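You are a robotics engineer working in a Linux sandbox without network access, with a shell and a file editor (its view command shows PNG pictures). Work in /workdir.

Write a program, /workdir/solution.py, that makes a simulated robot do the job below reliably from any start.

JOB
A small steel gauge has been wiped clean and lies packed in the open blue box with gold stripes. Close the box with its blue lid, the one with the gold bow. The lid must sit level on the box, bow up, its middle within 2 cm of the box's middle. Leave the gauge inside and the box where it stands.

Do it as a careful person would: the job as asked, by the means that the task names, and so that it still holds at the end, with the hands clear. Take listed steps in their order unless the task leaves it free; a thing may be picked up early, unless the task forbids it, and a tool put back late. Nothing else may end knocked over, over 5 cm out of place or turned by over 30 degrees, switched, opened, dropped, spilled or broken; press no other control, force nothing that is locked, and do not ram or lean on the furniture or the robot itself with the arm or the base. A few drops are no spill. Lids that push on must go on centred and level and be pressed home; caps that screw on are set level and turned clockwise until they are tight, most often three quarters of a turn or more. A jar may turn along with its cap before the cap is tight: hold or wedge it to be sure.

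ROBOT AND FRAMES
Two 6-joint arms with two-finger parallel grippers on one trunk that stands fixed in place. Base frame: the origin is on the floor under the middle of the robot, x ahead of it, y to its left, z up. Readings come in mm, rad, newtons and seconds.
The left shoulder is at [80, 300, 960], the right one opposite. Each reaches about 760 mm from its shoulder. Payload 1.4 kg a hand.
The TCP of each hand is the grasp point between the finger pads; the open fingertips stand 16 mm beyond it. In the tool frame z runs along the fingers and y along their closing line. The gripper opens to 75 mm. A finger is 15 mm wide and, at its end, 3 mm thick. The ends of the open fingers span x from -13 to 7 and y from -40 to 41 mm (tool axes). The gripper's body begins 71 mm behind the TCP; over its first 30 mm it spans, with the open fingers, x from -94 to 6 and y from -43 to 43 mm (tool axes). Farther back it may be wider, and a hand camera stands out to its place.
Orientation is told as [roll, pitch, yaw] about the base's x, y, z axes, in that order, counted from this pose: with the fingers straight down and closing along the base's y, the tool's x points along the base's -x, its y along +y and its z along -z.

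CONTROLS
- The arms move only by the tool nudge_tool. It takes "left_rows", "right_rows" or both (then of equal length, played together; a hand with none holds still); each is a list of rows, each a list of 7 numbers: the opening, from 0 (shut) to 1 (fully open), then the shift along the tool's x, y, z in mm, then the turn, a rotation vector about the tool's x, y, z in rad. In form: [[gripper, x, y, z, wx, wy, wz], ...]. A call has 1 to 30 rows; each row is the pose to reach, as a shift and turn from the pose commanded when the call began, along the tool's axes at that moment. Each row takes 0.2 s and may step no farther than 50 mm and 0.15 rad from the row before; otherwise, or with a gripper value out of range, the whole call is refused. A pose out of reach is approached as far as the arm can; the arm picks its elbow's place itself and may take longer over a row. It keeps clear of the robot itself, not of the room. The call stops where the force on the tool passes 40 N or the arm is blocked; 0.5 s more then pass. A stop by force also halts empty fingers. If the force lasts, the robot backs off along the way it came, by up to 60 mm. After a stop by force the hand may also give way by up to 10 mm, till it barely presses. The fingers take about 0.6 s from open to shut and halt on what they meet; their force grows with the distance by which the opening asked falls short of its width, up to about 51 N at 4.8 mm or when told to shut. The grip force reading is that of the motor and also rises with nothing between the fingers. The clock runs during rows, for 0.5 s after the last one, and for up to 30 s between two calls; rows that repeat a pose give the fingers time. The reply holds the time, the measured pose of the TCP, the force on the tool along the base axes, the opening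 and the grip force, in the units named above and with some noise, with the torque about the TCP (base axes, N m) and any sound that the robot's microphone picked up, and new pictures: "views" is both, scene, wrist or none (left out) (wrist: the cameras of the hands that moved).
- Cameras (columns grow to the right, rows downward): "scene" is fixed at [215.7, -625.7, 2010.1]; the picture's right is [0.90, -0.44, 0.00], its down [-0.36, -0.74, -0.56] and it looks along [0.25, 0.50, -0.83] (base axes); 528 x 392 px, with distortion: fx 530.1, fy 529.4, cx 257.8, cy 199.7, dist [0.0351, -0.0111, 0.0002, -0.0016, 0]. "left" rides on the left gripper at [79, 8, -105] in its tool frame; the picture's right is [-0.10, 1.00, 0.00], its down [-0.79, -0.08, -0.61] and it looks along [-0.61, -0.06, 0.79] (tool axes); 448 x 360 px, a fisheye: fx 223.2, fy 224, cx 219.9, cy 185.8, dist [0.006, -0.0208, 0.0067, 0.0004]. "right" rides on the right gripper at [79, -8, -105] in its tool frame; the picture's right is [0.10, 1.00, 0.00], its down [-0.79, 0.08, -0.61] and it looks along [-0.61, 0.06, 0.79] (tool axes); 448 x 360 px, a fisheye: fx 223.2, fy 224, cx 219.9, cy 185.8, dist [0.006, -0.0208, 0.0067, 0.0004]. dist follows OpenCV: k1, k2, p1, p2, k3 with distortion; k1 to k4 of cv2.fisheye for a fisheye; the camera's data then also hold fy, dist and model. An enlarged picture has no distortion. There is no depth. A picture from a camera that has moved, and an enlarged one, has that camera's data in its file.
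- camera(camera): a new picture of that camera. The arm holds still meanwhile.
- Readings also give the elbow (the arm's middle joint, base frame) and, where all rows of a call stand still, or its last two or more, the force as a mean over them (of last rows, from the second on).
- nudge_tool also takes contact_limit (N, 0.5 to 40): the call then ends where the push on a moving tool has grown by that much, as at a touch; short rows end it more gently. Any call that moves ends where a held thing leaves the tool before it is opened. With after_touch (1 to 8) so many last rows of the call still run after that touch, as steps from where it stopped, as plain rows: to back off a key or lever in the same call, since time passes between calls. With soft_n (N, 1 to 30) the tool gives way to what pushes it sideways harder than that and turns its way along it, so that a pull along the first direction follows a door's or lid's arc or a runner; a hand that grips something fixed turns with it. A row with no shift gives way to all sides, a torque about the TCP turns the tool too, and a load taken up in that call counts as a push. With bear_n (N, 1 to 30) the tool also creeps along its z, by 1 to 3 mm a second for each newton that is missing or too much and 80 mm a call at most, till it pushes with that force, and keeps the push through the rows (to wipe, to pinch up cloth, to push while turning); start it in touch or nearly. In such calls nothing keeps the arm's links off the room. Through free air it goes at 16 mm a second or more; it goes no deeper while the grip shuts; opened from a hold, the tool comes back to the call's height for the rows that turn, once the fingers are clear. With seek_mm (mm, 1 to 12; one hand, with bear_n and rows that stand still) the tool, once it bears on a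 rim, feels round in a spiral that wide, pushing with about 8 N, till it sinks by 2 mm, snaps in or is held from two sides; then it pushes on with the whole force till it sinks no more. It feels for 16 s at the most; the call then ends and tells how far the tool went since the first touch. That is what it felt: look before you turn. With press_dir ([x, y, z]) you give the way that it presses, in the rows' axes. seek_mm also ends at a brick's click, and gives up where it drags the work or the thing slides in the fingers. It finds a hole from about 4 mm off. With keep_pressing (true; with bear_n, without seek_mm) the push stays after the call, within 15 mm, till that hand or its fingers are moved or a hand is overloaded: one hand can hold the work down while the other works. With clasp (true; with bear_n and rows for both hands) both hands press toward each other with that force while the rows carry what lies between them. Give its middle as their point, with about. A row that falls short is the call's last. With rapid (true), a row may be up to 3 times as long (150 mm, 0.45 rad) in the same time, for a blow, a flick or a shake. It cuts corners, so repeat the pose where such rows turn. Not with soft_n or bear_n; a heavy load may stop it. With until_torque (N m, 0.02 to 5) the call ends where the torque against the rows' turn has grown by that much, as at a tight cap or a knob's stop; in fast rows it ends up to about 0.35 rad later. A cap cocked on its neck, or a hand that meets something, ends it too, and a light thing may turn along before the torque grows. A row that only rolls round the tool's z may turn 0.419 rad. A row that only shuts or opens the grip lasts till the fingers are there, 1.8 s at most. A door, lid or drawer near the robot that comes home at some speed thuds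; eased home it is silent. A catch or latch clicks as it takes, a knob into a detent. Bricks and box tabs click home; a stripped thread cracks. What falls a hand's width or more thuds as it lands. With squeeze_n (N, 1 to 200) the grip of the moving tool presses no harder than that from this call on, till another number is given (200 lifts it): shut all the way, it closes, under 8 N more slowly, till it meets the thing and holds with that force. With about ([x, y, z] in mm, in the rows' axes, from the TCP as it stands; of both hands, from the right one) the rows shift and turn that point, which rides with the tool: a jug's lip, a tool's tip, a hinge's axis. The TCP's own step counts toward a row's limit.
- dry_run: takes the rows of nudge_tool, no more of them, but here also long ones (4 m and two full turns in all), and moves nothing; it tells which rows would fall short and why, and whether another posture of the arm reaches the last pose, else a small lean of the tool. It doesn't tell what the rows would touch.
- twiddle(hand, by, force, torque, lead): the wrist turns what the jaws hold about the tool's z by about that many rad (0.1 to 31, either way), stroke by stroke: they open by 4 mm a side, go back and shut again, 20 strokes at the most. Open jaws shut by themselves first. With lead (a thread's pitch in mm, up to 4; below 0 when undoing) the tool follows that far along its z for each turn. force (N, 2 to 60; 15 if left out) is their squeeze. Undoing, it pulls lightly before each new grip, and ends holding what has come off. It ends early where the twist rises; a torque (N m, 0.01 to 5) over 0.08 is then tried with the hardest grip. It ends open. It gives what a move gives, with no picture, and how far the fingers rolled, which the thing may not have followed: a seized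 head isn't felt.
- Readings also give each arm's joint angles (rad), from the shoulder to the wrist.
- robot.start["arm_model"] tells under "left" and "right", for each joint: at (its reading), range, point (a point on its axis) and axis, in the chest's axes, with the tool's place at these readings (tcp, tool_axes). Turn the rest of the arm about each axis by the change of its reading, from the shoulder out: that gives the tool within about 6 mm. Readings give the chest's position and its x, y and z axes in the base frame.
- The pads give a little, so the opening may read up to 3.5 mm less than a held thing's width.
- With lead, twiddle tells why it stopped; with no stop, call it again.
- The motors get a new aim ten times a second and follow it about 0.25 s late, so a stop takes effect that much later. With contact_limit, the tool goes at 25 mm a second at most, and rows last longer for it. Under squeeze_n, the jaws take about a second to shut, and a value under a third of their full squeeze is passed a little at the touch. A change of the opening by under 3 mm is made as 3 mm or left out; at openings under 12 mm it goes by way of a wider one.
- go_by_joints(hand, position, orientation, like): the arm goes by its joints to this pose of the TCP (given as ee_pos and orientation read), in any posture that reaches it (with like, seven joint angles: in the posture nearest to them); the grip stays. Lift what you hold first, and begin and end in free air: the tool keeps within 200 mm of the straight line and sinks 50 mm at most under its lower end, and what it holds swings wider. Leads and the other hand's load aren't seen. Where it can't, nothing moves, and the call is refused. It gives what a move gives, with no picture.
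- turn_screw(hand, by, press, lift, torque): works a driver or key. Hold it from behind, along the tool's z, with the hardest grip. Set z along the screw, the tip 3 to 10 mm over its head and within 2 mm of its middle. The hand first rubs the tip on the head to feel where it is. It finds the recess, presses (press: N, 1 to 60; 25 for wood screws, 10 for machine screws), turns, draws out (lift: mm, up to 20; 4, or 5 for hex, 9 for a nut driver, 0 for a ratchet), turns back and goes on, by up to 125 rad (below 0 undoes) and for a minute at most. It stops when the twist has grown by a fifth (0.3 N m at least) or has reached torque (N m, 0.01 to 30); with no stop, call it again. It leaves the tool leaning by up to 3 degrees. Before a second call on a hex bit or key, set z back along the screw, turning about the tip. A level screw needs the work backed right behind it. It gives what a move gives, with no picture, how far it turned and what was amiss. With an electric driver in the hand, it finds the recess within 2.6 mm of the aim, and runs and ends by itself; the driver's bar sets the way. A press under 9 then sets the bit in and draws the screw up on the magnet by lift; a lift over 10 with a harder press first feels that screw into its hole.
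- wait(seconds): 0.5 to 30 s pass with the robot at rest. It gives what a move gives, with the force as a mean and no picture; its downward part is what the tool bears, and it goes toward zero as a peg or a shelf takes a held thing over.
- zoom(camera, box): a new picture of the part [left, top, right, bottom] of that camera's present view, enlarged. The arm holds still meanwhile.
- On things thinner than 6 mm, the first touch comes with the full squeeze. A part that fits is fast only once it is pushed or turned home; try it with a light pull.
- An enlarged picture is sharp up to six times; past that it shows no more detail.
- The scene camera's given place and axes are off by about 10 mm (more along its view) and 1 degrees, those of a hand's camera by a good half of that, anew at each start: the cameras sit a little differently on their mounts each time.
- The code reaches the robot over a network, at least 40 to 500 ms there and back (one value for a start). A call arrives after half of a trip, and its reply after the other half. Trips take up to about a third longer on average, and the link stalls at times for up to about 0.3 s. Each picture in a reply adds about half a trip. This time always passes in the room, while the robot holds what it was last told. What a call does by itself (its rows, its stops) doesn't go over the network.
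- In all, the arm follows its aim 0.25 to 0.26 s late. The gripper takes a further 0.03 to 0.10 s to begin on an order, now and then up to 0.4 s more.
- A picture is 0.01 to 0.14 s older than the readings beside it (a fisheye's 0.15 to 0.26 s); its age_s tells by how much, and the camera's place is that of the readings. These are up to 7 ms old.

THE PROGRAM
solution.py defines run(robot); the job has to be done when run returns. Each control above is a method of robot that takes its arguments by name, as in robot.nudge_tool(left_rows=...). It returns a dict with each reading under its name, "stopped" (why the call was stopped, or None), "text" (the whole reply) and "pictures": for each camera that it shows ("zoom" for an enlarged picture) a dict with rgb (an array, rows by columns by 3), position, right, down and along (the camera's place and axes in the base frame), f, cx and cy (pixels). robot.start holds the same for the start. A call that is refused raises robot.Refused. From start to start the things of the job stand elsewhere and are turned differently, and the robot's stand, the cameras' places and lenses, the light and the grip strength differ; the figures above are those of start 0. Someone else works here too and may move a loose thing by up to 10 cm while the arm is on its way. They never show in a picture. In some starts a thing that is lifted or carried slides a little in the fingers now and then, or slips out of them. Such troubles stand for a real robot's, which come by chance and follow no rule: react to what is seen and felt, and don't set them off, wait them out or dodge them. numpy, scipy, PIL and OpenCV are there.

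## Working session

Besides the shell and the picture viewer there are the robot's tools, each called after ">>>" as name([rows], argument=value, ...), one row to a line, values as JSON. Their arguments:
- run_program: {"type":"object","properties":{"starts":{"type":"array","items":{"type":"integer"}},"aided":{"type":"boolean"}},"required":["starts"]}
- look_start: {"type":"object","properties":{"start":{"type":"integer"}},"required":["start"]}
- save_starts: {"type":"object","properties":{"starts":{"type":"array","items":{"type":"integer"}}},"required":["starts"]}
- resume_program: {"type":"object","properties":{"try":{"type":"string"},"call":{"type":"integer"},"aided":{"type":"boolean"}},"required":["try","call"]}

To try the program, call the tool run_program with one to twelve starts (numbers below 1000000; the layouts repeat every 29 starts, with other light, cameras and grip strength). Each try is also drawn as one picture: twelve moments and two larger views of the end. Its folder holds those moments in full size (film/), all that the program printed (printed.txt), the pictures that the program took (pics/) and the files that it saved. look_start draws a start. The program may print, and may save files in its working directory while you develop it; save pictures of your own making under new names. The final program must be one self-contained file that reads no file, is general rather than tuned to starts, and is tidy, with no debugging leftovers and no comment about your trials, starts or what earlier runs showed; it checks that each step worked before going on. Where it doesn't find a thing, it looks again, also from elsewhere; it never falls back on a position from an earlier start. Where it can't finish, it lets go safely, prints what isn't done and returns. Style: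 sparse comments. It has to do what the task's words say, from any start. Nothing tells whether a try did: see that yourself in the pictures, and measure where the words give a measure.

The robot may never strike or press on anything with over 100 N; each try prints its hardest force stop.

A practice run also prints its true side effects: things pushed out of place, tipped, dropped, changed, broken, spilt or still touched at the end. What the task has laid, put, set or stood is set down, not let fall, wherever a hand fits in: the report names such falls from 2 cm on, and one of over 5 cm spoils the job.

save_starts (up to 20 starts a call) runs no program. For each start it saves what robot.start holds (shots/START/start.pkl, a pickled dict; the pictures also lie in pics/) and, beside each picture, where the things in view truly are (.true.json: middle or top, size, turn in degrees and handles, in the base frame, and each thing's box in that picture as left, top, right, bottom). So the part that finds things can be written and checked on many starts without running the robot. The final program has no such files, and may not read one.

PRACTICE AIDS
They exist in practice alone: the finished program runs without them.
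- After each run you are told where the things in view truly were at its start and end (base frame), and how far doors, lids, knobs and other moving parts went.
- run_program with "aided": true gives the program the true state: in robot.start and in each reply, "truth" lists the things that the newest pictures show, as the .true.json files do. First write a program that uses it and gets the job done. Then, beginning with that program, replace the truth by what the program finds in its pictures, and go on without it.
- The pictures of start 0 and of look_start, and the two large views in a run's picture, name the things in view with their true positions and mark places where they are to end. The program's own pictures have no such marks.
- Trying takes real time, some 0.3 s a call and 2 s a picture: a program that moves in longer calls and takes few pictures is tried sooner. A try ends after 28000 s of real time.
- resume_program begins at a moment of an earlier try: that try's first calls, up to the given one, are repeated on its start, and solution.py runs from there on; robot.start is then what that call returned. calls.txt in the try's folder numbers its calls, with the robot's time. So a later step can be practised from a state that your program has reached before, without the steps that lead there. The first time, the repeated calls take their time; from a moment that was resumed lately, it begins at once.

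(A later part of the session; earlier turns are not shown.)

View /workdir/dev/m0.png

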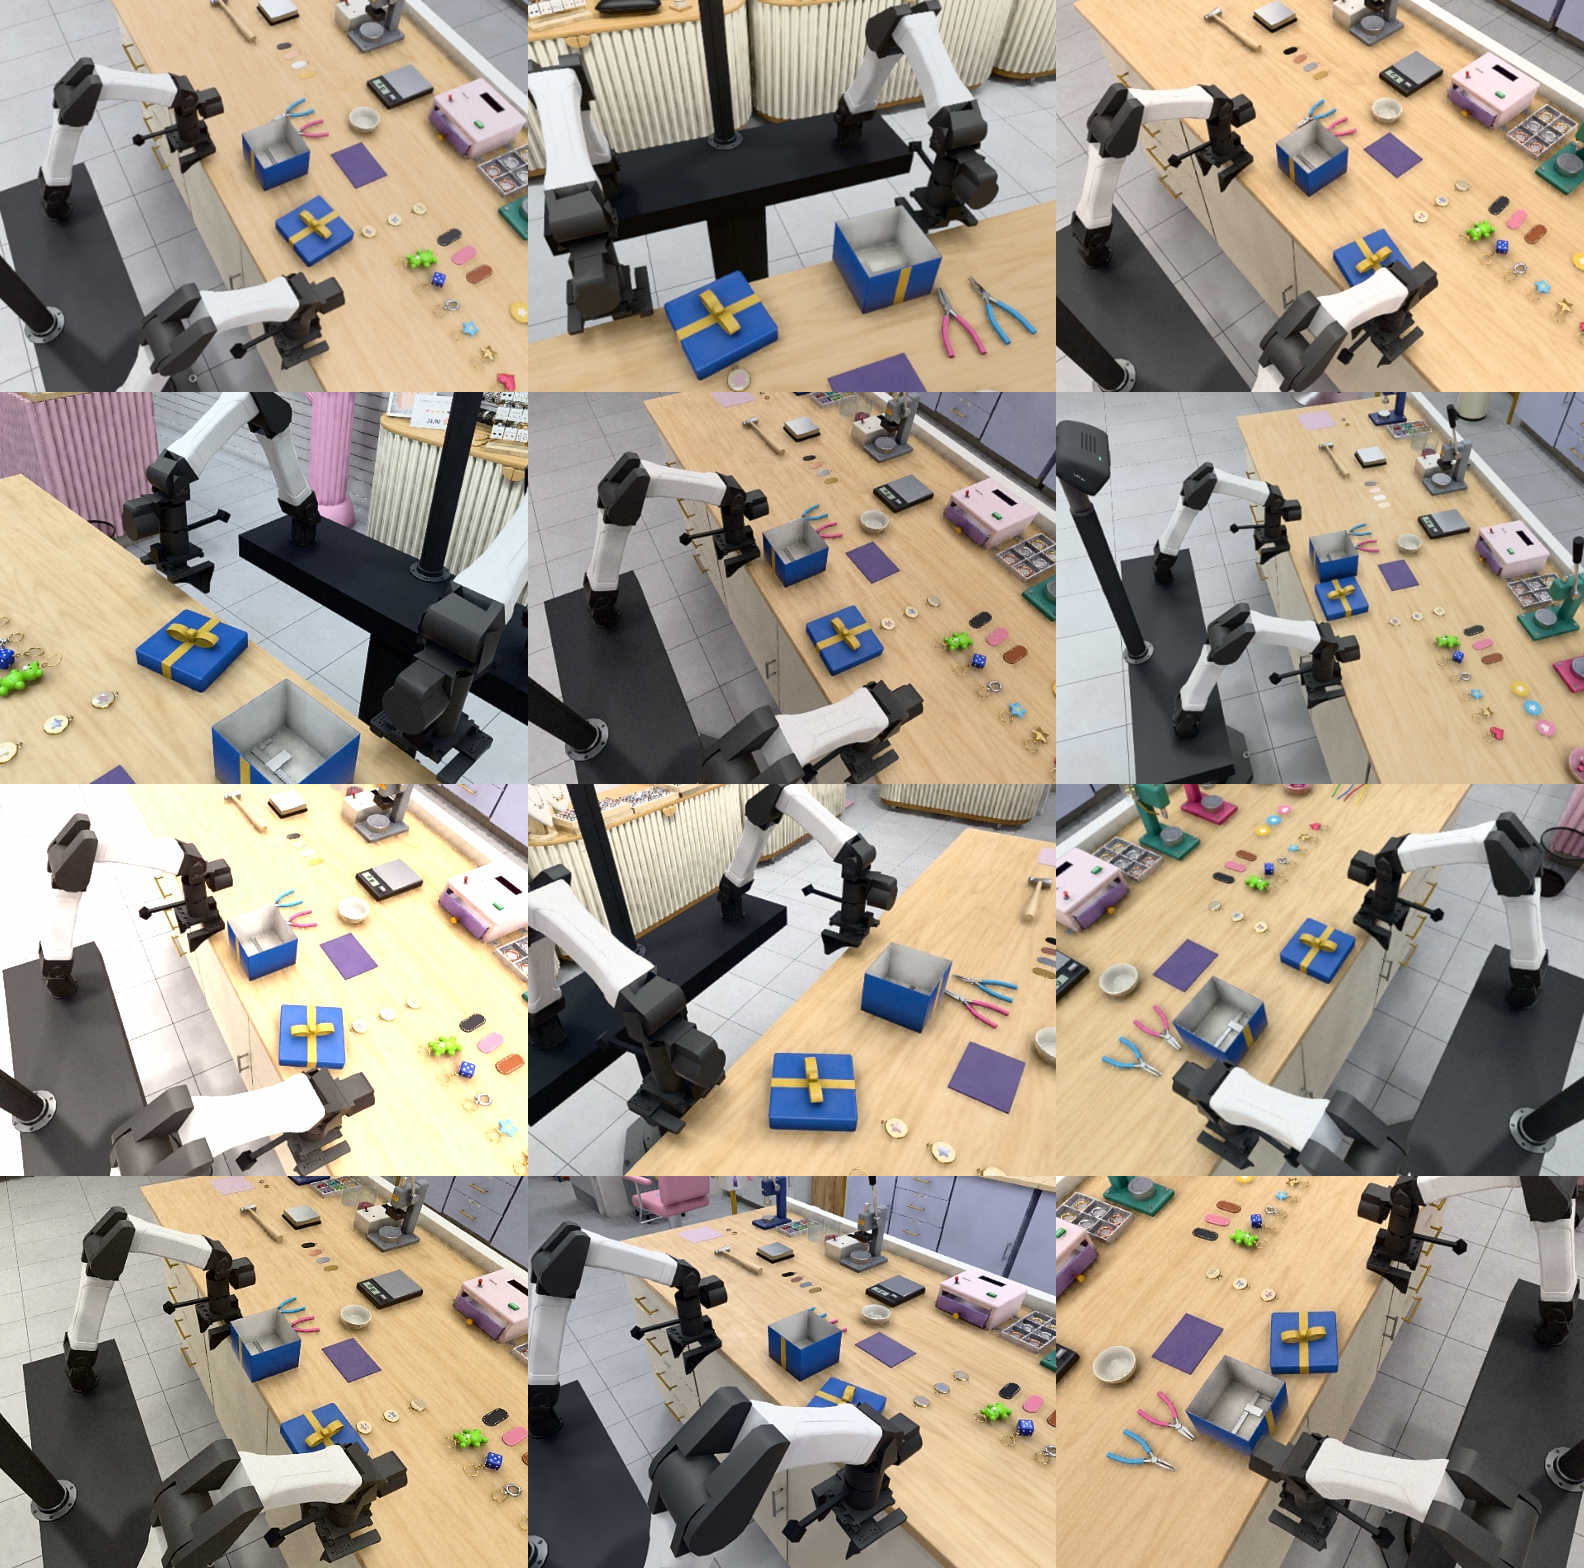

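View /workdir/dev/m12.png

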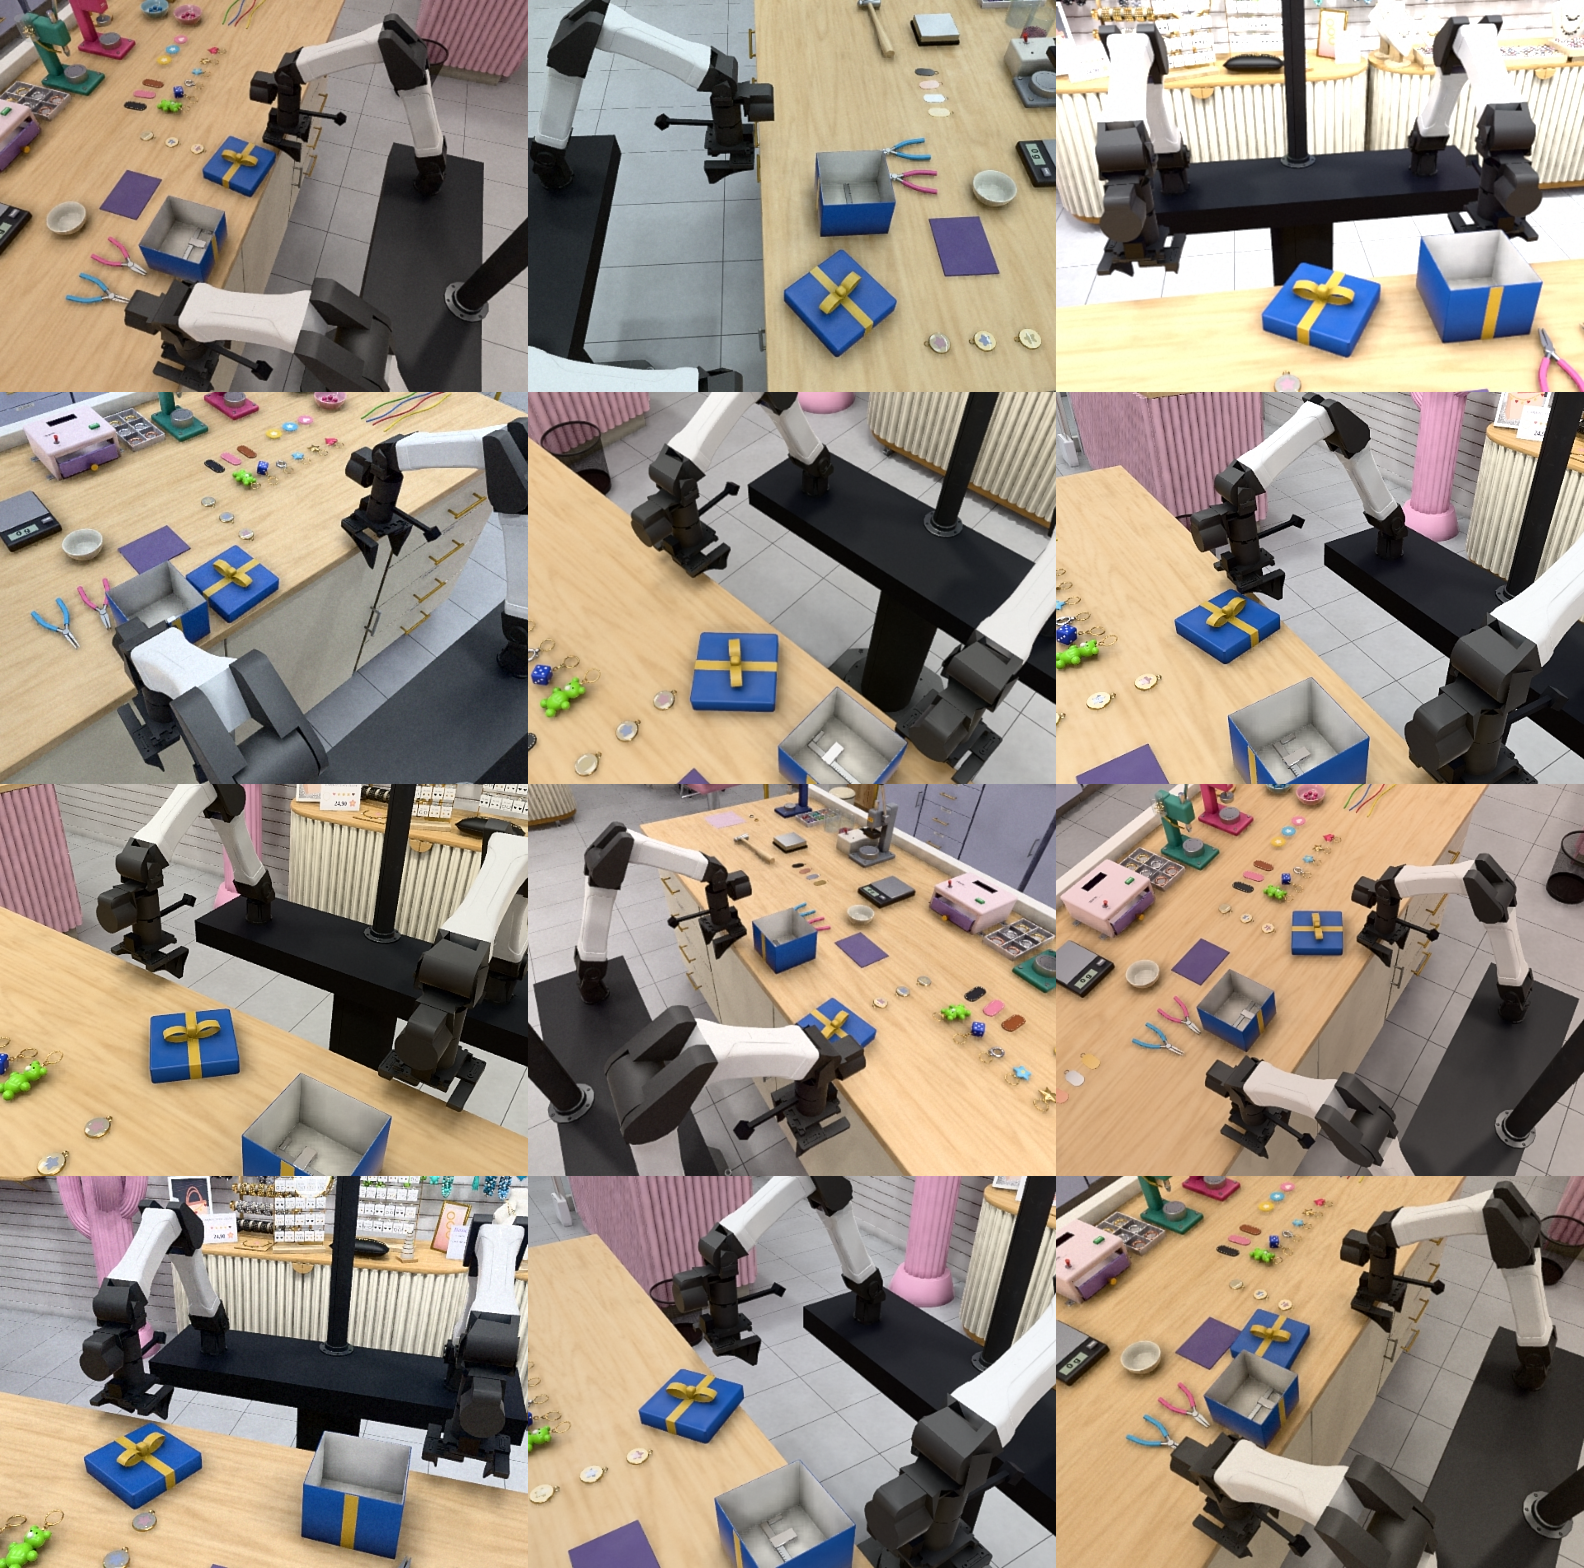

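View /workdir/dev/m24.png

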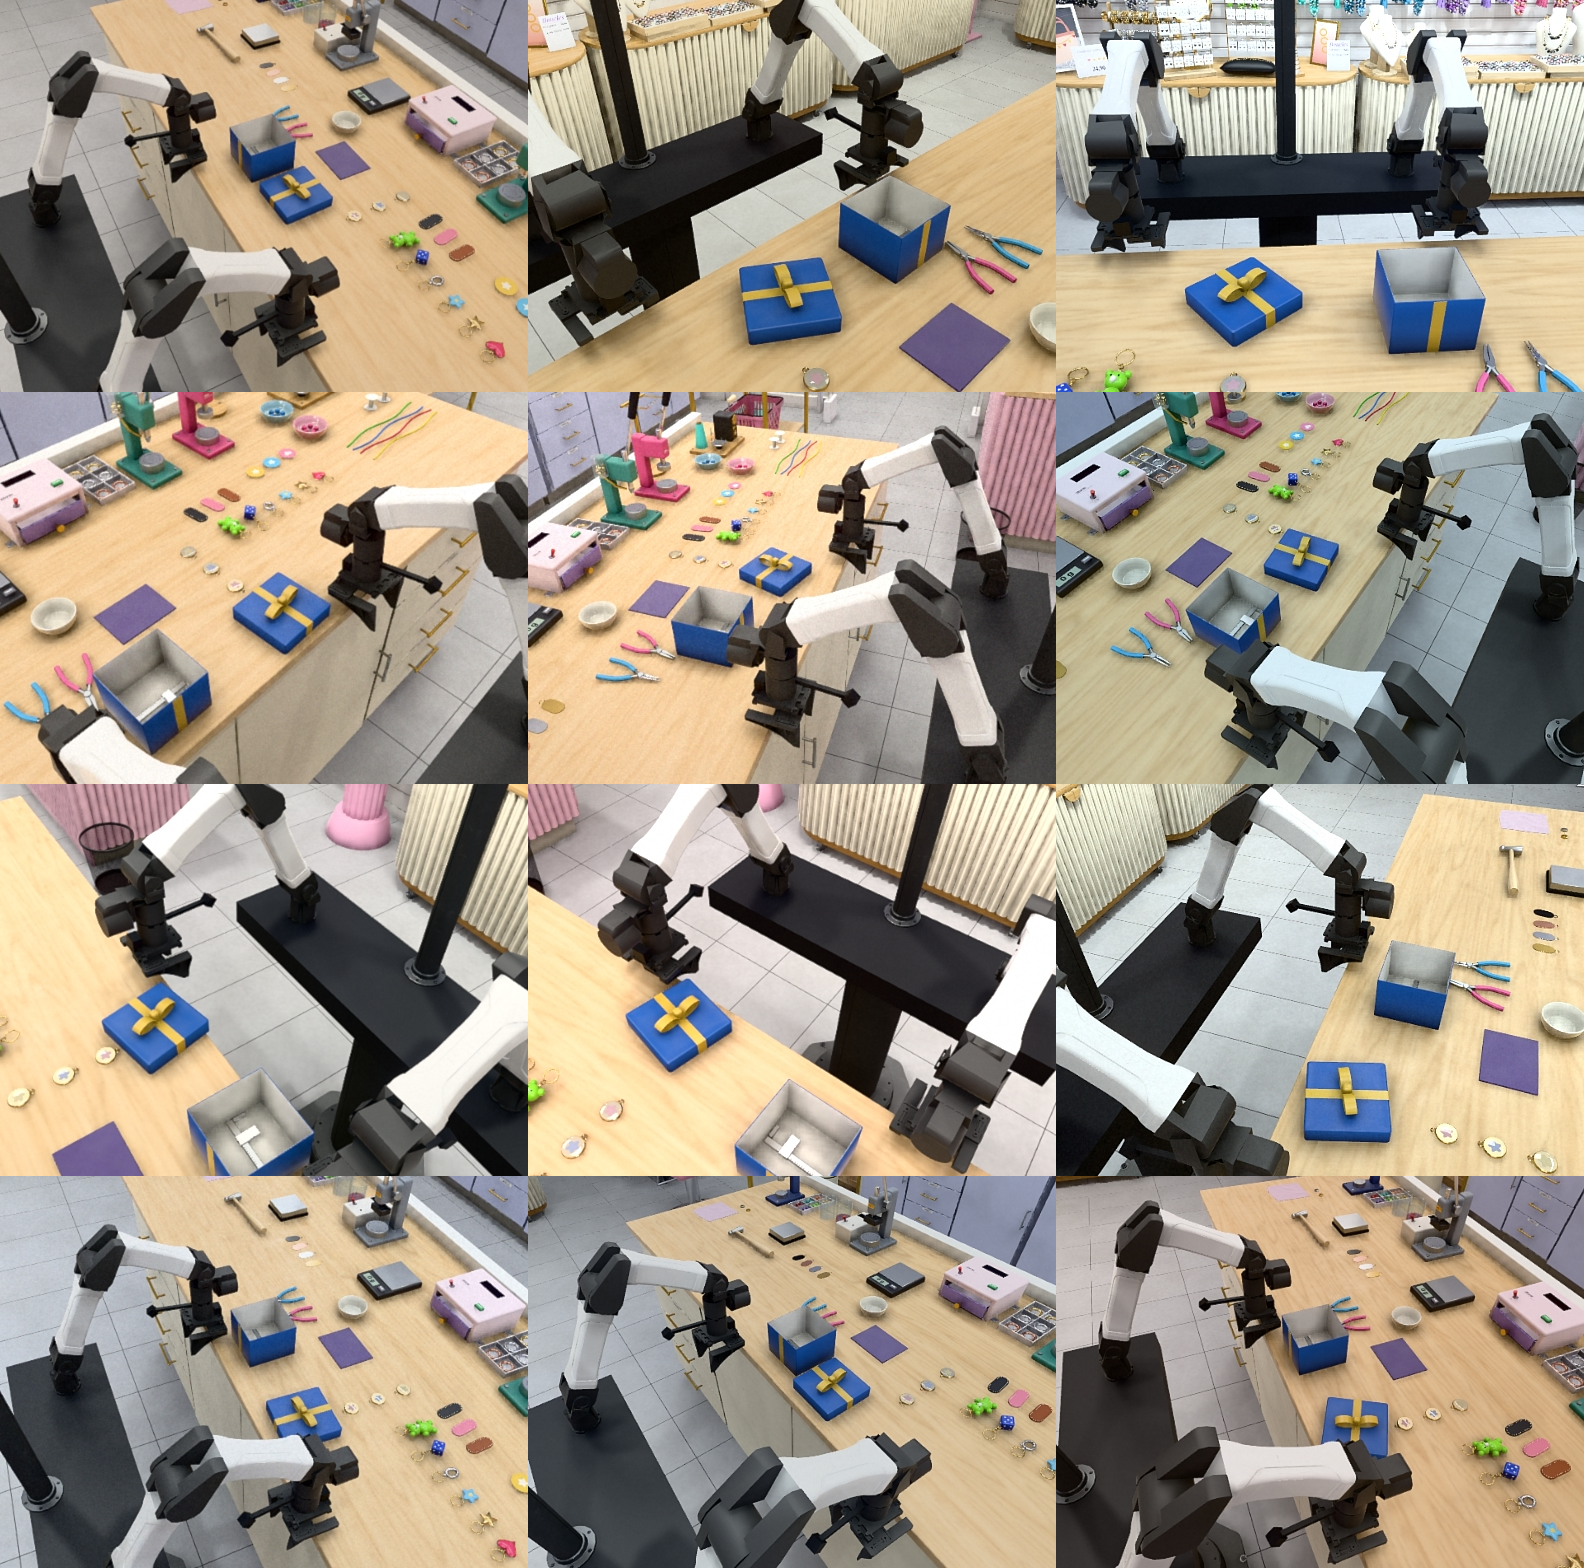

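```bash
cd /workdir; cat > solution.py <<'E'
import numpy as np, cv2, pickle
from PIL import Image
def run(robot):
    s=robot.start
    print([k for k in s])
    T={t['name']:t for t in s['truth']} if isinstance(s['truth'],list) else s['truth']
    for n in ('box lid','gift box'):
        print(T[n])
        l,t,r,b=T[n]['box']
        z=robot.zoom(camera='scene',box=[l-3,t-3,r+3,b+3])
        p=z['pictures']['zoom']
        print({a:(b if a!='rgb' else b.shape) for a,b in p.items()})
        print(list(z.keys()))
    print(z['text'][:1500])
    d=robot.dry_run(right_rows=[[1,0,0,-100,0,0,0],[1,-300,0,-100,0,0,0]])
    print({k:v for k,v in d.items() if k!='truth'})
E
cat > dev/kin.py <<'E'
import numpy as np
from scipy.spatial.transform import Rotation as Rot
R0=np.diag([-1.,1,-1])
class Arm:
    def __init__(s,m,chest):
        k=[0,1,3,4,5,6]
        s.at=np.array(m['at'])[k]; s.rng=np.array(m['range'])[k]; s.p=np.array(m['point'])[k]+chest; s.a=np.array(m['axis'])[k]
        s.a/=np.linalg.norm(s.a,axis=1)[:,None]
        s.tcp=np.array(m['tcp'])+chest; s.R=Rot.from_matrix(np.array(m['tool_axes']).T).as_matrix()
    def fk(s,q):
        R=np.eye(3);t=np.zeros(3);P=[];A=[]
        for i in range(6):
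            P.append(R@s.p[i]+t);A.append(R@s.a[i])
            Ri=Rot.from_rotvec(s.a[i]*(q[i]-s.at[i])).as_matrix()
            t=t+R@(s.p[i]-Ri@s.p[i]);R=R@Ri
        return R@s.tcp+t,R@s.R,np.array(P),np.array(A)
    def ik(s,p,R,q=None):
        q=s.at.copy() if q is None else q.copy()
        for it in range(60):
            x,Rx,P,A=s.fk(q)
            e=np.r_[p-x,200*Rot.from_matrix(R@Rx.T).as_rotvec()]
            if np.linalg.norm(e)<0.2: return q
            J=np.vstack([np.cross(A,x-P).T,200*A.T])
            d=np.linalg.solve(J.T@J+25*np.eye(6),J.T@e)
            q=np.clip(q+d*min(1,0.4/np.abs(d).max()),s.rng[:,0],s.rng[:,1])
        return None
def tool(az,t):
    return Rot.from_euler('ZY',[az,-t]).as_matrix()@R0
E
cat > dev/reach.py <<'E'
import pickle,sys; sys.path.insert(0,'dev')
from kin import *
s=pickle.load(open('shots/0/start.pkl','rb'))
A=Arm(s['arm_model']['left'],np.array(s['chest position']))
for z in (940,1045):
  print('z',z,' rows: tilt, cols: az from radial')
  azs=range(0,181,15)
  print('    ',' '.join(f'{a:4d}' for a in azs))
  for t in (0,15,30,40,50,60,70,80):
    row=[]
    for az in azs:
        best=0;q=None
        for r in range(400,790,10):
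            x=A.ik(np.array([60+r,300,z]),tool(np.radians(az),np.radians(t)),q)
            if x is not None and x[2]<2.75: best=r;q=x
            elif best: break
        row.append(best)
    print(f'{t:4d}',' '.join(f'{a:4d}' for a in row))
E
python3 dev/reach.py
```

```text
z 940  rows: tilt, cols: az from radial
        0   15   30   45   60   75   90  105  120  135  150  165  180
   0  420  420  430  430  440  450  460  470  490    0    0    0    0
  15  500  500  500  490  490  480  460  440    0    0    0    0    0
  30  570  570  560  540  520  490  450    0    0    0    0    0    0
  40  620  610  600  580  540  500  430    0    0    0    0    0    0
  50  660  650  640  610  570  510    0    0    0    0    0    0    0
  60  700  690  670  640  590  520    0    0    0    0    0    0    0
  70  730  730  710  670  620  520    0    0    0    0    0    0    0
  80  760  750  730  700  650    0    0    0    0    0    0    0    0
z 1045  rows: tilt, cols: az from radial
        0   15   30   45   60   75   90  105  120  135  150  165  180
   0    0    0    0    0    0    0    0    0    0    0    0    0    0
  15  410  410  400    0    0    0    0    0    0    0    0    0    0
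  30  510  500  490  470  430    0    0    0    0    0    0    0    0
  40  560  550  540  510  470    0    0    0    0    0    0    0    0
  50  610  600  590  550  510    0    0    0    0    0    0    0    0
  60  660  650  630  590  540    0    0    0    0    0    0    0    0
  70  700  690  670  630  570    0    0    0    0    0    0    0    0
  80  730  720  700  670  620    0    0    0    0    0    0    0    0
```

>>> run_program(starts=[3,14], aided=true)

```text
start 3: the program crashed; ended at 0 s after 0 calls; force stops 0; side effects: none; picture: runs/003_start3/film.png
truly, at the start (base frame, mm): box lid middle [550.0, -87.0, 926.0], turned -73.0 degrees; gift box middle [610.0, 200.0, 948.0], turned 90.0 degrees; lobe gauge middle [599.0, 200.0, 907.0], turned 90.0 degrees; flat-nose pliers moving handle middle [748.0, 250.0, 905.0], turned to 5.0 degrees (shut 0.0, open 30.0); resin pendant middle [720.0, -90.0, 902.0], turned 90.0 degrees; swivel clasp middle [779.0, -334.0, 903.0], turned 84.0 degrees; dice keyring middle [776.0, -272.0, 909.0], turned 83.0 degrees; flower charm middle [779.0, -396.0, 904.0], turned 89.0 degrees; resin bear keyring middle [782.0, -210.0, 915.0], turned 83.0 degrees; composing table bead cupboard door middle [474.0, 375.0, 485.0], turned to 0.0 degrees (shut 0.0, open 105.0); composing table cord cupboard door middle [474.0, -175.0, 485.0], turned to 0.0 degrees (shut 0.0, open 105.0); star charm middle [779.0, -458.0, 904.0], turned 99.0 degrees
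truly, at the end (base frame, mm): box lid middle [550.0, -87.0, 926.0], turned -73.0 degrees; gift box middle [610.0, 200.0, 948.0], turned 90.0 degrees; lobe gauge middle [599.0, 200.0, 907.0], turned 90.0 degrees; flat-nose pliers moving handle middle [748.0, 250.0, 905.0], turned to 5.0 degrees (shut 0.0, open 30.0); resin pendant middle [720.0, -90.0, 902.0], turned 90.0 degrees; swivel clasp middle [779.0, -334.0, 903.0], turned 84.0 degrees; dice keyring middle [776.0, -272.0, 909.0], turned 83.0 degrees; flower charm middle [779.0, -396.0, 904.0], turned 89.0 degrees; resin bear keyring middle [782.0, -210.0, 915.0], turned 83.0 degrees; composing table bead cupboard door middle [474.0, 375.0, 485.0], turned to 0.0 degrees (shut 0.0, open 105.0); composing table cord cupboard door middle [474.0, -175.0, 485.0], turned to 0.0 degrees (shut 0.0, open 105.0); star charm middle [779.0, -458.0, 904.0], turned 99.0 degrees
truly, parts that move: flat-nose pliers moving handle turns from 0 (shut) to 30 (open) degrees: 5 at the start, 5 to 5 on the way, 5 at the end; composing table bead cupboard door turns from 0 (shut) to 105 (open) degrees: 0 at the start, 0 to 0 on the way, 0 at the end; composing table cord cupboard door turns from 0 (shut) to 105 (open) degrees: 0 at the start, 0 to 0 on the way, 0 at the end
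['stopped', 'text', 'clock', 'left_ee_pos', 'left_orientation', 'left_force', 'left_wrist_torque', 'left_grip_width', 'left_finger_force', 'left_joint angles', 'left_elbow', 'right_ee_pos', 'right_orientation', 'right_force', 'right_wrist_torque', 'right_grip_width', 'right_finger_force', 'right_joint angles', 'right_elbow', 'chest position', 'chest axes', 'truth', 'pictures', 'arm_model']
{'name': 'box lid', 'centre': [550.0, -87.0, 926.0], 'size': [139.0, 139.0, 52.0], 'yaw': -73.0, 'tilt': 0, 'foot_top_z': [900.0, 952.0]}
Traceback (most recent call last):
  File "solution.py", line 9, in run
    l,t,r,b=T[n]['box']
            ~~~~^^^^^^^
KeyError: 'box'

start 14: the program crashed; ended at 0 s after 0 calls; force stops 0; side effects: none; picture: runs/003_start14/film.png
truly, at the start (base frame, mm): box lid middle [576.0, -24.0, 926.0], turned 58.0 degrees; gift box middle [598.0, 200.0, 948.0], turned 90.0 degrees; flat-nose pliers moving handle middle [736.0, 250.0, 905.0], turned to 5.0 degrees (shut 0.0, open 30.0); flat-nose pliers middle [726.0, 278.0, 905.0], turned 170.0 degrees; round-nose pliers middle [722.0, 360.0, 905.0], turned -175.0 degrees; resin pendant middle [708.0, -90.0, 902.0], turned 90.0 degrees; composing table bead cupboard door middle [524.0, 375.0, 485.0], turned to 0.0 degrees (shut 0.0, open 105.0); composing table cord cupboard door middle [524.0, -175.0, 485.0], turned to 0.0 degrees (shut 0.0, open 105.0); resin pendant middle [783.0, -90.0, 902.0], turned 90.0 degrees; bead mat middle [798.0, 100.0, 902.0], turned 90.0 degrees
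truly, at the end (base frame, mm): box lid middle [576.0, -24.0, 926.0], turned 58.0 degrees; gift box middle [598.0, 200.0, 948.0], turned 90.0 degrees; flat-nose pliers moving handle middle [736.0, 250.0, 905.0], turned to 5.0 degrees (shut 0.0, open 30.0); flat-nose pliers middle [726.0, 278.0, 905.0], turned 170.0 degrees; round-nose pliers middle [722.0, 360.0, 905.0], turned -175.0 degrees; resin pendant middle [708.0, -90.0, 902.0], turned 90.0 degrees; composing table bead cupboard door middle [524.0, 375.0, 485.0], turned to 0.0 degrees (shut 0.0, open 105.0); composing table cord cupboard door middle [524.0, -175.0, 485.0], turned to 0.0 degrees (shut 0.0, open 105.0); resin pendant middle [783.0, -90.0, 902.0], turned 90.0 degrees; bead mat middle [798.0, 100.0, 902.0], turned 90.0 degrees
truly, parts that move: flat-nose pliers moving handle turns from 0 (shut) to 30 (open) degrees: 5 at the start, 5 to 5 on the way, 5 at the end; composing table bead cupboard door turns from 0 (shut) to 105 (open) degrees: 0 at the start, 0 to 0 on the way, 0 at the end; composing table cord cupboard door turns from 0 (shut) to 105 (open) degrees: 0 at the start, 0 to 0 on the way, 0 at the end
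['stopped', 'text', 'clock', 'left_ee_pos', 'left_orientation', 'left_force', 'left_wrist_torque', 'left_grip_width', 'left_finger_force', 'left_joint angles', 'left_elbow', 'right_ee_pos', 'right_orientation', 'right_force', 'right_wrist_torque', 'right_grip_width', 'right_finger_force', 'right_joint angles', 'right_elbow', 'chest position', 'chest axes', 'truth', 'pictures', 'arm_model']
{'name': 'box lid', 'centre': [576.0, -24.0, 926.0], 'size': [139.0, 139.0, 52.0], 'yaw': 58.0, 'tilt': 0, 'foot_top_z': [900.0, 952.0]}
Traceback (most recent call last):
  File "solution.py", line 9, in run
    l,t,r,b=T[n]['box']
            ~~~~^^^^^^^
KeyError: 'box'
```

```bash
cd /workdir; cat > solution.py <<'E'
import numpy as np, cv2, pickle
def proj(p,X):
    d=np.array(X)-p['position']; z=d@p['along']
    return np.array([p['cx']+p['f']*(d@p['right'])/z,p['cy']+p['f']*(d@p['down'])/z]),z
def run(robot):
    s=robot.start
    T={t['name']:t for t in s['truth']}
    for n,w in (('box lid',110),('box lid',60),('gift box',110)):
        u,z=proj(s['pictures']['scene'],T[n]['centre'])
        h=w*s['pictures']['scene']['f']/z
        z=robot.zoom(camera='scene',box=[int(u[0]-h),int(u[1]-h),int(u[0]+h),int(u[1]+h)])
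        p=z['pictures']['zoom']
        print({a:(b if a!='rgb' else b.shape) for a,b in p.items()})
    print(list(z.keys()))
    print(z['text'][:300])
    d=robot.dry_run(right_rows=[[1,0,0,-100,0,0,0],[1,-300,0,-100,0,0,0]])
    print({k:v for k,v in d.items() if k!='truth'})
E
```

```text
(no output)
```

>>> run_program(starts=[21], aided=true)

```text
start 21: the program crashed; ended at 0 s after 3 calls; force stops 0; side effects: none; picture: runs/004_start21/film.png
truly, at the start (base frame, mm): box lid middle [585.0, -202.0, 926.0], turned -24.0 degrees; gift box middle [586.0, 150.0, 948.0], turned 90.0 degrees; round-nose pliers middle [710.0, 310.0, 905.0], turned -175.0 degrees; resin pendant middle [696.0, -140.0, 902.0], turned 90.0 degrees; flat-nose pliers middle [714.0, 228.0, 905.0], turned 170.0 degrees; flat-nose pliers moving handle middle [724.0, 200.0, 905.0], turned to 5.0 degrees (shut 0.0, open 30.0); dice keyring middle [776.0, -322.0, 909.0], turned 83.0 degrees; resin bear keyring middle [782.0, -260.0, 915.0], turned 83.0 degrees; resin pendant middle [771.0, -140.0, 902.0], turned 90.0 degrees; composing table bead cupboard door middle [474.0, 325.0, 485.0], turned to 0.0 degrees (shut 0.0, open 105.0); composing table cord cupboard door middle [474.0, -225.0, 485.0], turned to 0.0 degrees (shut 0.0, open 105.0); flower charm middle [779.0, -446.0, 904.0], turned 89.0 degrees; star charm middle [779.0, -508.0, 904.0], turned 99.0 degrees
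truly, at the end (base frame, mm): box lid middle [585.0, -202.0, 926.0], turned -24.0 degrees; gift box middle [586.0, 150.0, 948.0], turned 90.0 degrees; round-nose pliers middle [710.0, 310.0, 905.0], turned -175.0 degrees; resin pendant middle [696.0, -140.0, 902.0], turned 90.0 degrees; flat-nose pliers middle [714.0, 228.0, 905.0], turned 170.0 degrees; flat-nose pliers moving handle middle [724.0, 200.0, 905.0], turned to 5.0 degrees (shut 0.0, open 30.0); dice keyring middle [776.0, -322.0, 909.0], turned 83.0 degrees; resin bear keyring middle [782.0, -260.0, 915.0], turned 83.0 degrees; resin pendant middle [771.0, -140.0, 902.0], turned 90.0 degrees; composing table bead cupboard door middle [474.0, 325.0, 485.0], turned to 0.0 degrees (shut 0.0, open 105.0); composing table cord cupboard door middle [474.0, -225.0, 485.0], turned to 0.0 degrees (shut 0.0, open 105.0); flower charm middle [779.0, -446.0, 904.0], turned 89.0 degrees; star charm middle [779.0, -508.0, 904.0], turned 99.0 degrees
truly, parts that move: flat-nose pliers moving handle turns from 0 (shut) to 30 (open) degrees: 5 at the start, 5 to 5 on the way, 5 at the end; composing table bead cupboard door turns from 0 (shut) to 105 (open) degrees: 0 at the start, 0 to 0 on the way, 0 at the end; composing table cord cupboard door turns from 0 (shut) to 105 (open) degrees: 0 at the start, 0 to 0 on the way, 0 at the end
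{'position': array([1185.7,  197.2, 1473.5]), 'right': array([-0.3129,  0.9498,  0.    ]), 'down': array([ 0.4586,  0.1511, -0.8757]), 'along': array([-0.8317, -0.274 , -0.4828]), 'f': 1568.7, 'cx': 607.5, 'cy': -60.0, 'age_s': 0.043, 'rgb': (393, 528, 3)}
{'position': array([1185.7,  197.2, 1473.5]), 'right': array([-0.3129,  0.9498,  0.    ]), 'down': array([ 0.4586,  0.1511, -0.8757]), 'along': array([-0.8317, -0.274 , -0.4828]), 'f': 2857.6, 'cx': 888.1, 'cy': -270.5, 'age_s': 0.029, 'rgb': (393, 528, 3)}
Traceback (most recent call last):
  File "solution.py", line 11, in run
    z=robot.zoom(camera='scene',box=[int(u[0]-h),int(u[1]-h),int(u[0]+h),int(u[1]+h)])
Refused: 399 is not a number from 0 to 392
```

```bash
cd /workdir; ls -R runs/004_start21 | head -40; cat runs/004_start21/calls.txt
```

```text
runs/004_start21:
calls.txt
film
film.png
pics
printed.txt
solution.py

runs/004_start21/film:
00_0s.png
01_0s.png
02_0s.png
03_0s.png
04_0s.png
05_0s.png
06_0s.png
07_0s.png
08_0s.png
09_0s.png
10_0s.png
11_0s.png

runs/004_start21/pics:
000_left.json
000_left.png
000_right.json
000_right.png
000_scene.json
000_scene.png
001_zoom.json
001_zoom.png
002_zoom.json
002_zoom.png
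1 0.1 s zoom
2 0.2 s zoom
```

View /workdir/runs/004_start21/pics/002_zoom.png

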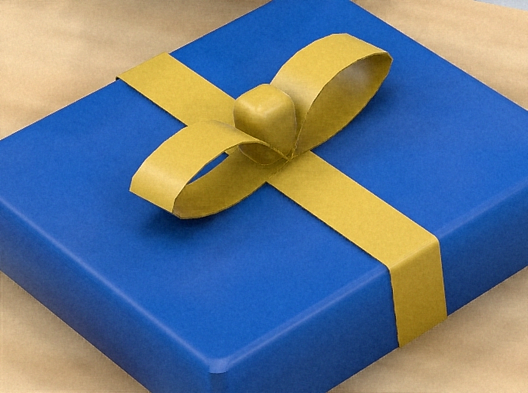

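View /workdir/runs/004_start21/pics/001_zoom.png

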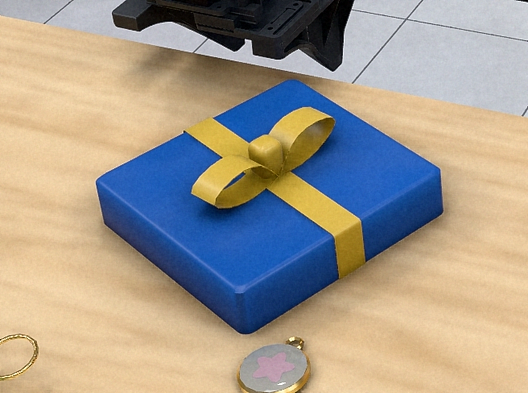

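```bash
cd /workdir; cat > dev/base.py <<'E'
import numpy as np, cv2, pickle
from scipy.spatial.transform import Rotation as Rot
np.set_printoptions(precision=2,suppress=True,linewidth=160)
R0=np.diag([-1.,1,-1])
rad=np.radians
def tool(az,t):
    return Rot.from_euler('ZY',[az,-t]).as_matrix()@R0
class Bot:
    def __init__(s,robot):
        s.r=robot; s.last=robot.start; s.grip={'left':1.,'right':1.}; s.log=[]; s.truth={}
        s.note(robot.start)
    def note(s,rep):
        s.last=rep; s.log.append(rep)
        for t in rep.get('truth',[]): s.truth[t['name']]=t
        return rep
    def pose(s,h):
        return np.array(s.last[h+'_ee_pos']),Rot.from_euler('xyz',s.last[h+'_orientation']).as_matrix()@R0
    def shift(s,h,dp,dR=np.eye(3),grip=None,step=30,turn=.1,hold=0,**kw):
        p,R=s.pose(h)
        if grip is not None: s.grip[h]=grip
        d=R.T@np.asarray(dp,float); w=R.T@Rot.from_matrix(dR).as_rotvec()
        n=int(min(30-hold,max(1,np.ceil(np.linalg.norm(d)/step),np.ceil(np.linalg.norm(w)/turn))))
        rows=[[s.grip[h],*(d*k/n),*(w*k/n)] for k in list(range(1,n+1))+[n]*hold]
        rep=s.note(s.r.nudge_tool(**{h+'_rows':[[float(x) for x in r] for r in rows]},**kw))
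        if rep['stopped']: print('STOP',rep['stopped'])
        return rep
    def move(s,h,p,R,n=1,**kw):
        for i in range(n):
            p0,Q=s.pose(h)
            s.shift(h,p-p0,R@Q.T,**kw)
            p0,Q=s.pose(h)
            print(' move',h,'t',s.last['clock'],'err',p0-p,np.degrees(Rot.from_matrix(Q@R.T).as_rotvec()),'F',s.last[h+'_force'],'g',s.last[h+'_grip_width'],s.last[h+'_finger_force'])
    def cam(s,c):
        return s.note(s.r.camera(camera=c))
    def save(s):
        pickle.dump(s.log,open('log.pkl','wb'))
    def tl(s):
        t=s.truth['box lid'];b=s.truth['gift box'];print('   lid',t['centre'],t['yaw'],t['tilt'],'box',b['centre'],b['yaw'],b['tilt'])
E
cat > dev/t1.py <<'E'
def run(robot):
    b=Bot(robot); h='right'
    L=b.truth['box lid']; c=np.array(L['centre']); az=rad(L['yaw'])
    p,R=b.pose(h)
    b.move(h,p+[0,0,100],R)
    Rg=tool(az,rad(50)); u=np.array([np.cos(az),np.sin(az),0])
    k=np.array([c[0],c[1],952.])
    b.move(h,k-60*u+[0,0,70],Rg,n=3); b.cam(h)
    b.move(h,k-20*u+[0,0,40],Rg,n=3); b.cam(h)
    b.move(h,k+[0,0,12],Rg,n=3,step=10); b.cam(h); b.cam('scene'); b.tl()
    b.save()
E
cat dev/base.py dev/t1.py > solution.py
```

```text
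(no output)
```

>>> run_program(starts=[21], aided=true)

```text
start 21: the program crashed; ended at 6 s after 5 calls; force stops 0; side effects: none; picture: runs/005_start21/film.png
truly, at the start (base frame, mm): box lid middle [585.0, -202.0, 926.0], turned -24.0 degrees; gift box middle [586.0, 150.0, 948.0], turned 90.0 degrees; round-nose pliers middle [710.0, 310.0, 905.0], turned -175.0 degrees; resin pendant middle [696.0, -140.0, 902.0], turned 90.0 degrees; flat-nose pliers middle [714.0, 228.0, 905.0], turned 170.0 degrees; flat-nose pliers moving handle middle [724.0, 200.0, 905.0], turned to 5.0 degrees (shut 0.0, open 30.0); dice keyring middle [776.0, -322.0, 909.0], turned 83.0 degrees; resin bear keyring middle [782.0, -260.0, 915.0], turned 83.0 degrees; resin pendant middle [771.0, -140.0, 902.0], turned 90.0 degrees; composing table bead cupboard door middle [474.0, 325.0, 485.0], turned to 0.0 degrees (shut 0.0, open 105.0); composing table cord cupboard door middle [474.0, -225.0, 485.0], turned to 0.0 degrees (shut 0.0, open 105.0); flower charm middle [779.0, -446.0, 904.0], turned 89.0 degrees; star charm middle [779.0, -508.0, 904.0], turned 99.0 degrees
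truly, at the end (base frame, mm): box lid middle [585.0, -202.0, 926.0], turned -24.0 degrees; gift box middle [586.0, 150.0, 948.0], turned 90.0 degrees; resin pendant middle [696.0, -140.0, 902.0], turned 90.0 degrees; resin pendant middle [771.0, -140.0, 902.0], turned 90.0 degrees; resin bear keyring middle [782.0, -260.0, 915.0], turned 83.0 degrees; dice keyring middle [776.0, -322.0, 909.0], turned 83.0 degrees; round-nose pliers middle [710.0, 310.0, 905.0], turned -175.0 degrees; resin pendant middle [846.0, -140.0, 902.0], turned 90.0 degrees; flat-nose pliers middle [714.0, 228.0, 905.0], turned 170.0 degrees; flat-nose pliers moving handle middle [724.0, 200.0, 905.0], turned to 5.0 degrees (shut 0.0, open 30.0); swivel clasp middle [779.0, -384.0, 903.0], turned 84.0 degrees; bead mat middle [786.0, 50.0, 902.0], turned 90.0 degrees; leather fob middle [900.0, -240.0, 902.0], turned -175.0 degrees; flower charm middle [779.0, -446.0, 904.0], turned 89.0 degrees; leather fob middle [900.0, -295.0, 902.0], turned -173.0 degrees; composing table bead cupboard door middle [474.0, 325.0, 485.0], turned to 0.0 degrees (shut 0.0, open 105.0)
truly, parts that move: flat-nose pliers moving handle turns from 0 (shut) to 30 (open) degrees: 5 at the start, 5 to 5 on the way, 5 at the end; composing table bead cupboard door turns from 0 (shut) to 105 (open) degrees: 0 at the start, 0 to 0 on the way, 0 at the end; composing table cord cupboard door turns from 0 (shut) to 105 (open) degrees: 0 at the start, 0 to 0 on the way, 0 at the end
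 move right t 1.5 err [-2.4  0.  -6.5] [-0.    0.97  0.06] F [-3.2, -0.6, -4.2] g 75.1 0.1
 move right t 4.0 err [ 1.31  1.6  11.  ] [ 0.29 -0.97  0.62] F [-4.2, -2.3, -1.7] g 75.1 0.1
 move right t 4.8 err [1.61 0.2  1.8 ] [ 0.18 -0.41 -0.01] F [0.6, 0.5, 2.1] g 75.1 0.1
 move right t 5.6 err [ 0.11 -0.   -1.  ] [-0.29 -0.02 -0.09] F [0.4, 0.4, 2.3] g 75.1 0.1
Traceback (most recent call last):
  File "solution.py", line 47, in run
    b.move(h,k-20*u+[0,0,40],Rg,n=3); b.cam(h)
    ~~~~~~^^^^^^^^^^^^^^^^^^^^^^^^^^
  File "solution.py", line 29, in move
    p0,Q=s.pose(h)
         ~~~~~~^^^
  File "solution.py", line 17, in pose
    return np.array(s.last[h+'_ee_pos']),Rot.from_euler('xyz',s.last[h+'_orientation']).as_matrix()@R0
                    ~~~~~~^^^^^^^^^^^^^
KeyError: 'right_ee_pos'
```

```bash
cd /workdir; sed -i "s/s.last=rep; s.log.append(rep)/s.last={**s.last,**rep}; s.log.append(s.last)/" dev/base.py
cat > dev/t1.py <<'E'
def run(robot):
    b=Bot(robot); h='right'
    L=b.truth['box lid']; c=np.array(L['centre']); az=rad(L['yaw'])
    p,R=b.pose(h)
    b.move(h,p+[0,0,100],R)
    Rg=tool(az,rad(50)); u=np.array([np.cos(az),np.sin(az),0])
    k=np.array([c[0],c[1],952.])
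    b.move(h,k-60*u+[0,0,70],Rg,n=2); b.cam(h)
    b.move(h,k-20*u+[0,0,40],Rg,n=2); b.cam(h)
    b.move(h,k+[0,0,12],Rg,n=2,step=10); b.cam(h); b.tl()
    b.move(h,k+[0,0,-3],Rg,n=2,step=10); b.cam(h); b.tl()
    b.shift(h,[0,0,0],grip=0,hold=2,squeeze_n=25,views='both'); print(b.last['text'][:900]); b.tl()
    b.move(h,k+[0,0,30],Rg,n=2,step=10); b.cam(h); b.tl()
    b.move(h,k+[0,0,100],Rg,n=2,step=20); b.cam(h); b.cam('scene'); b.tl()
    b.save()
E
cat dev/base.py dev/t1.py > solution.py
```

```text
(no output)
```

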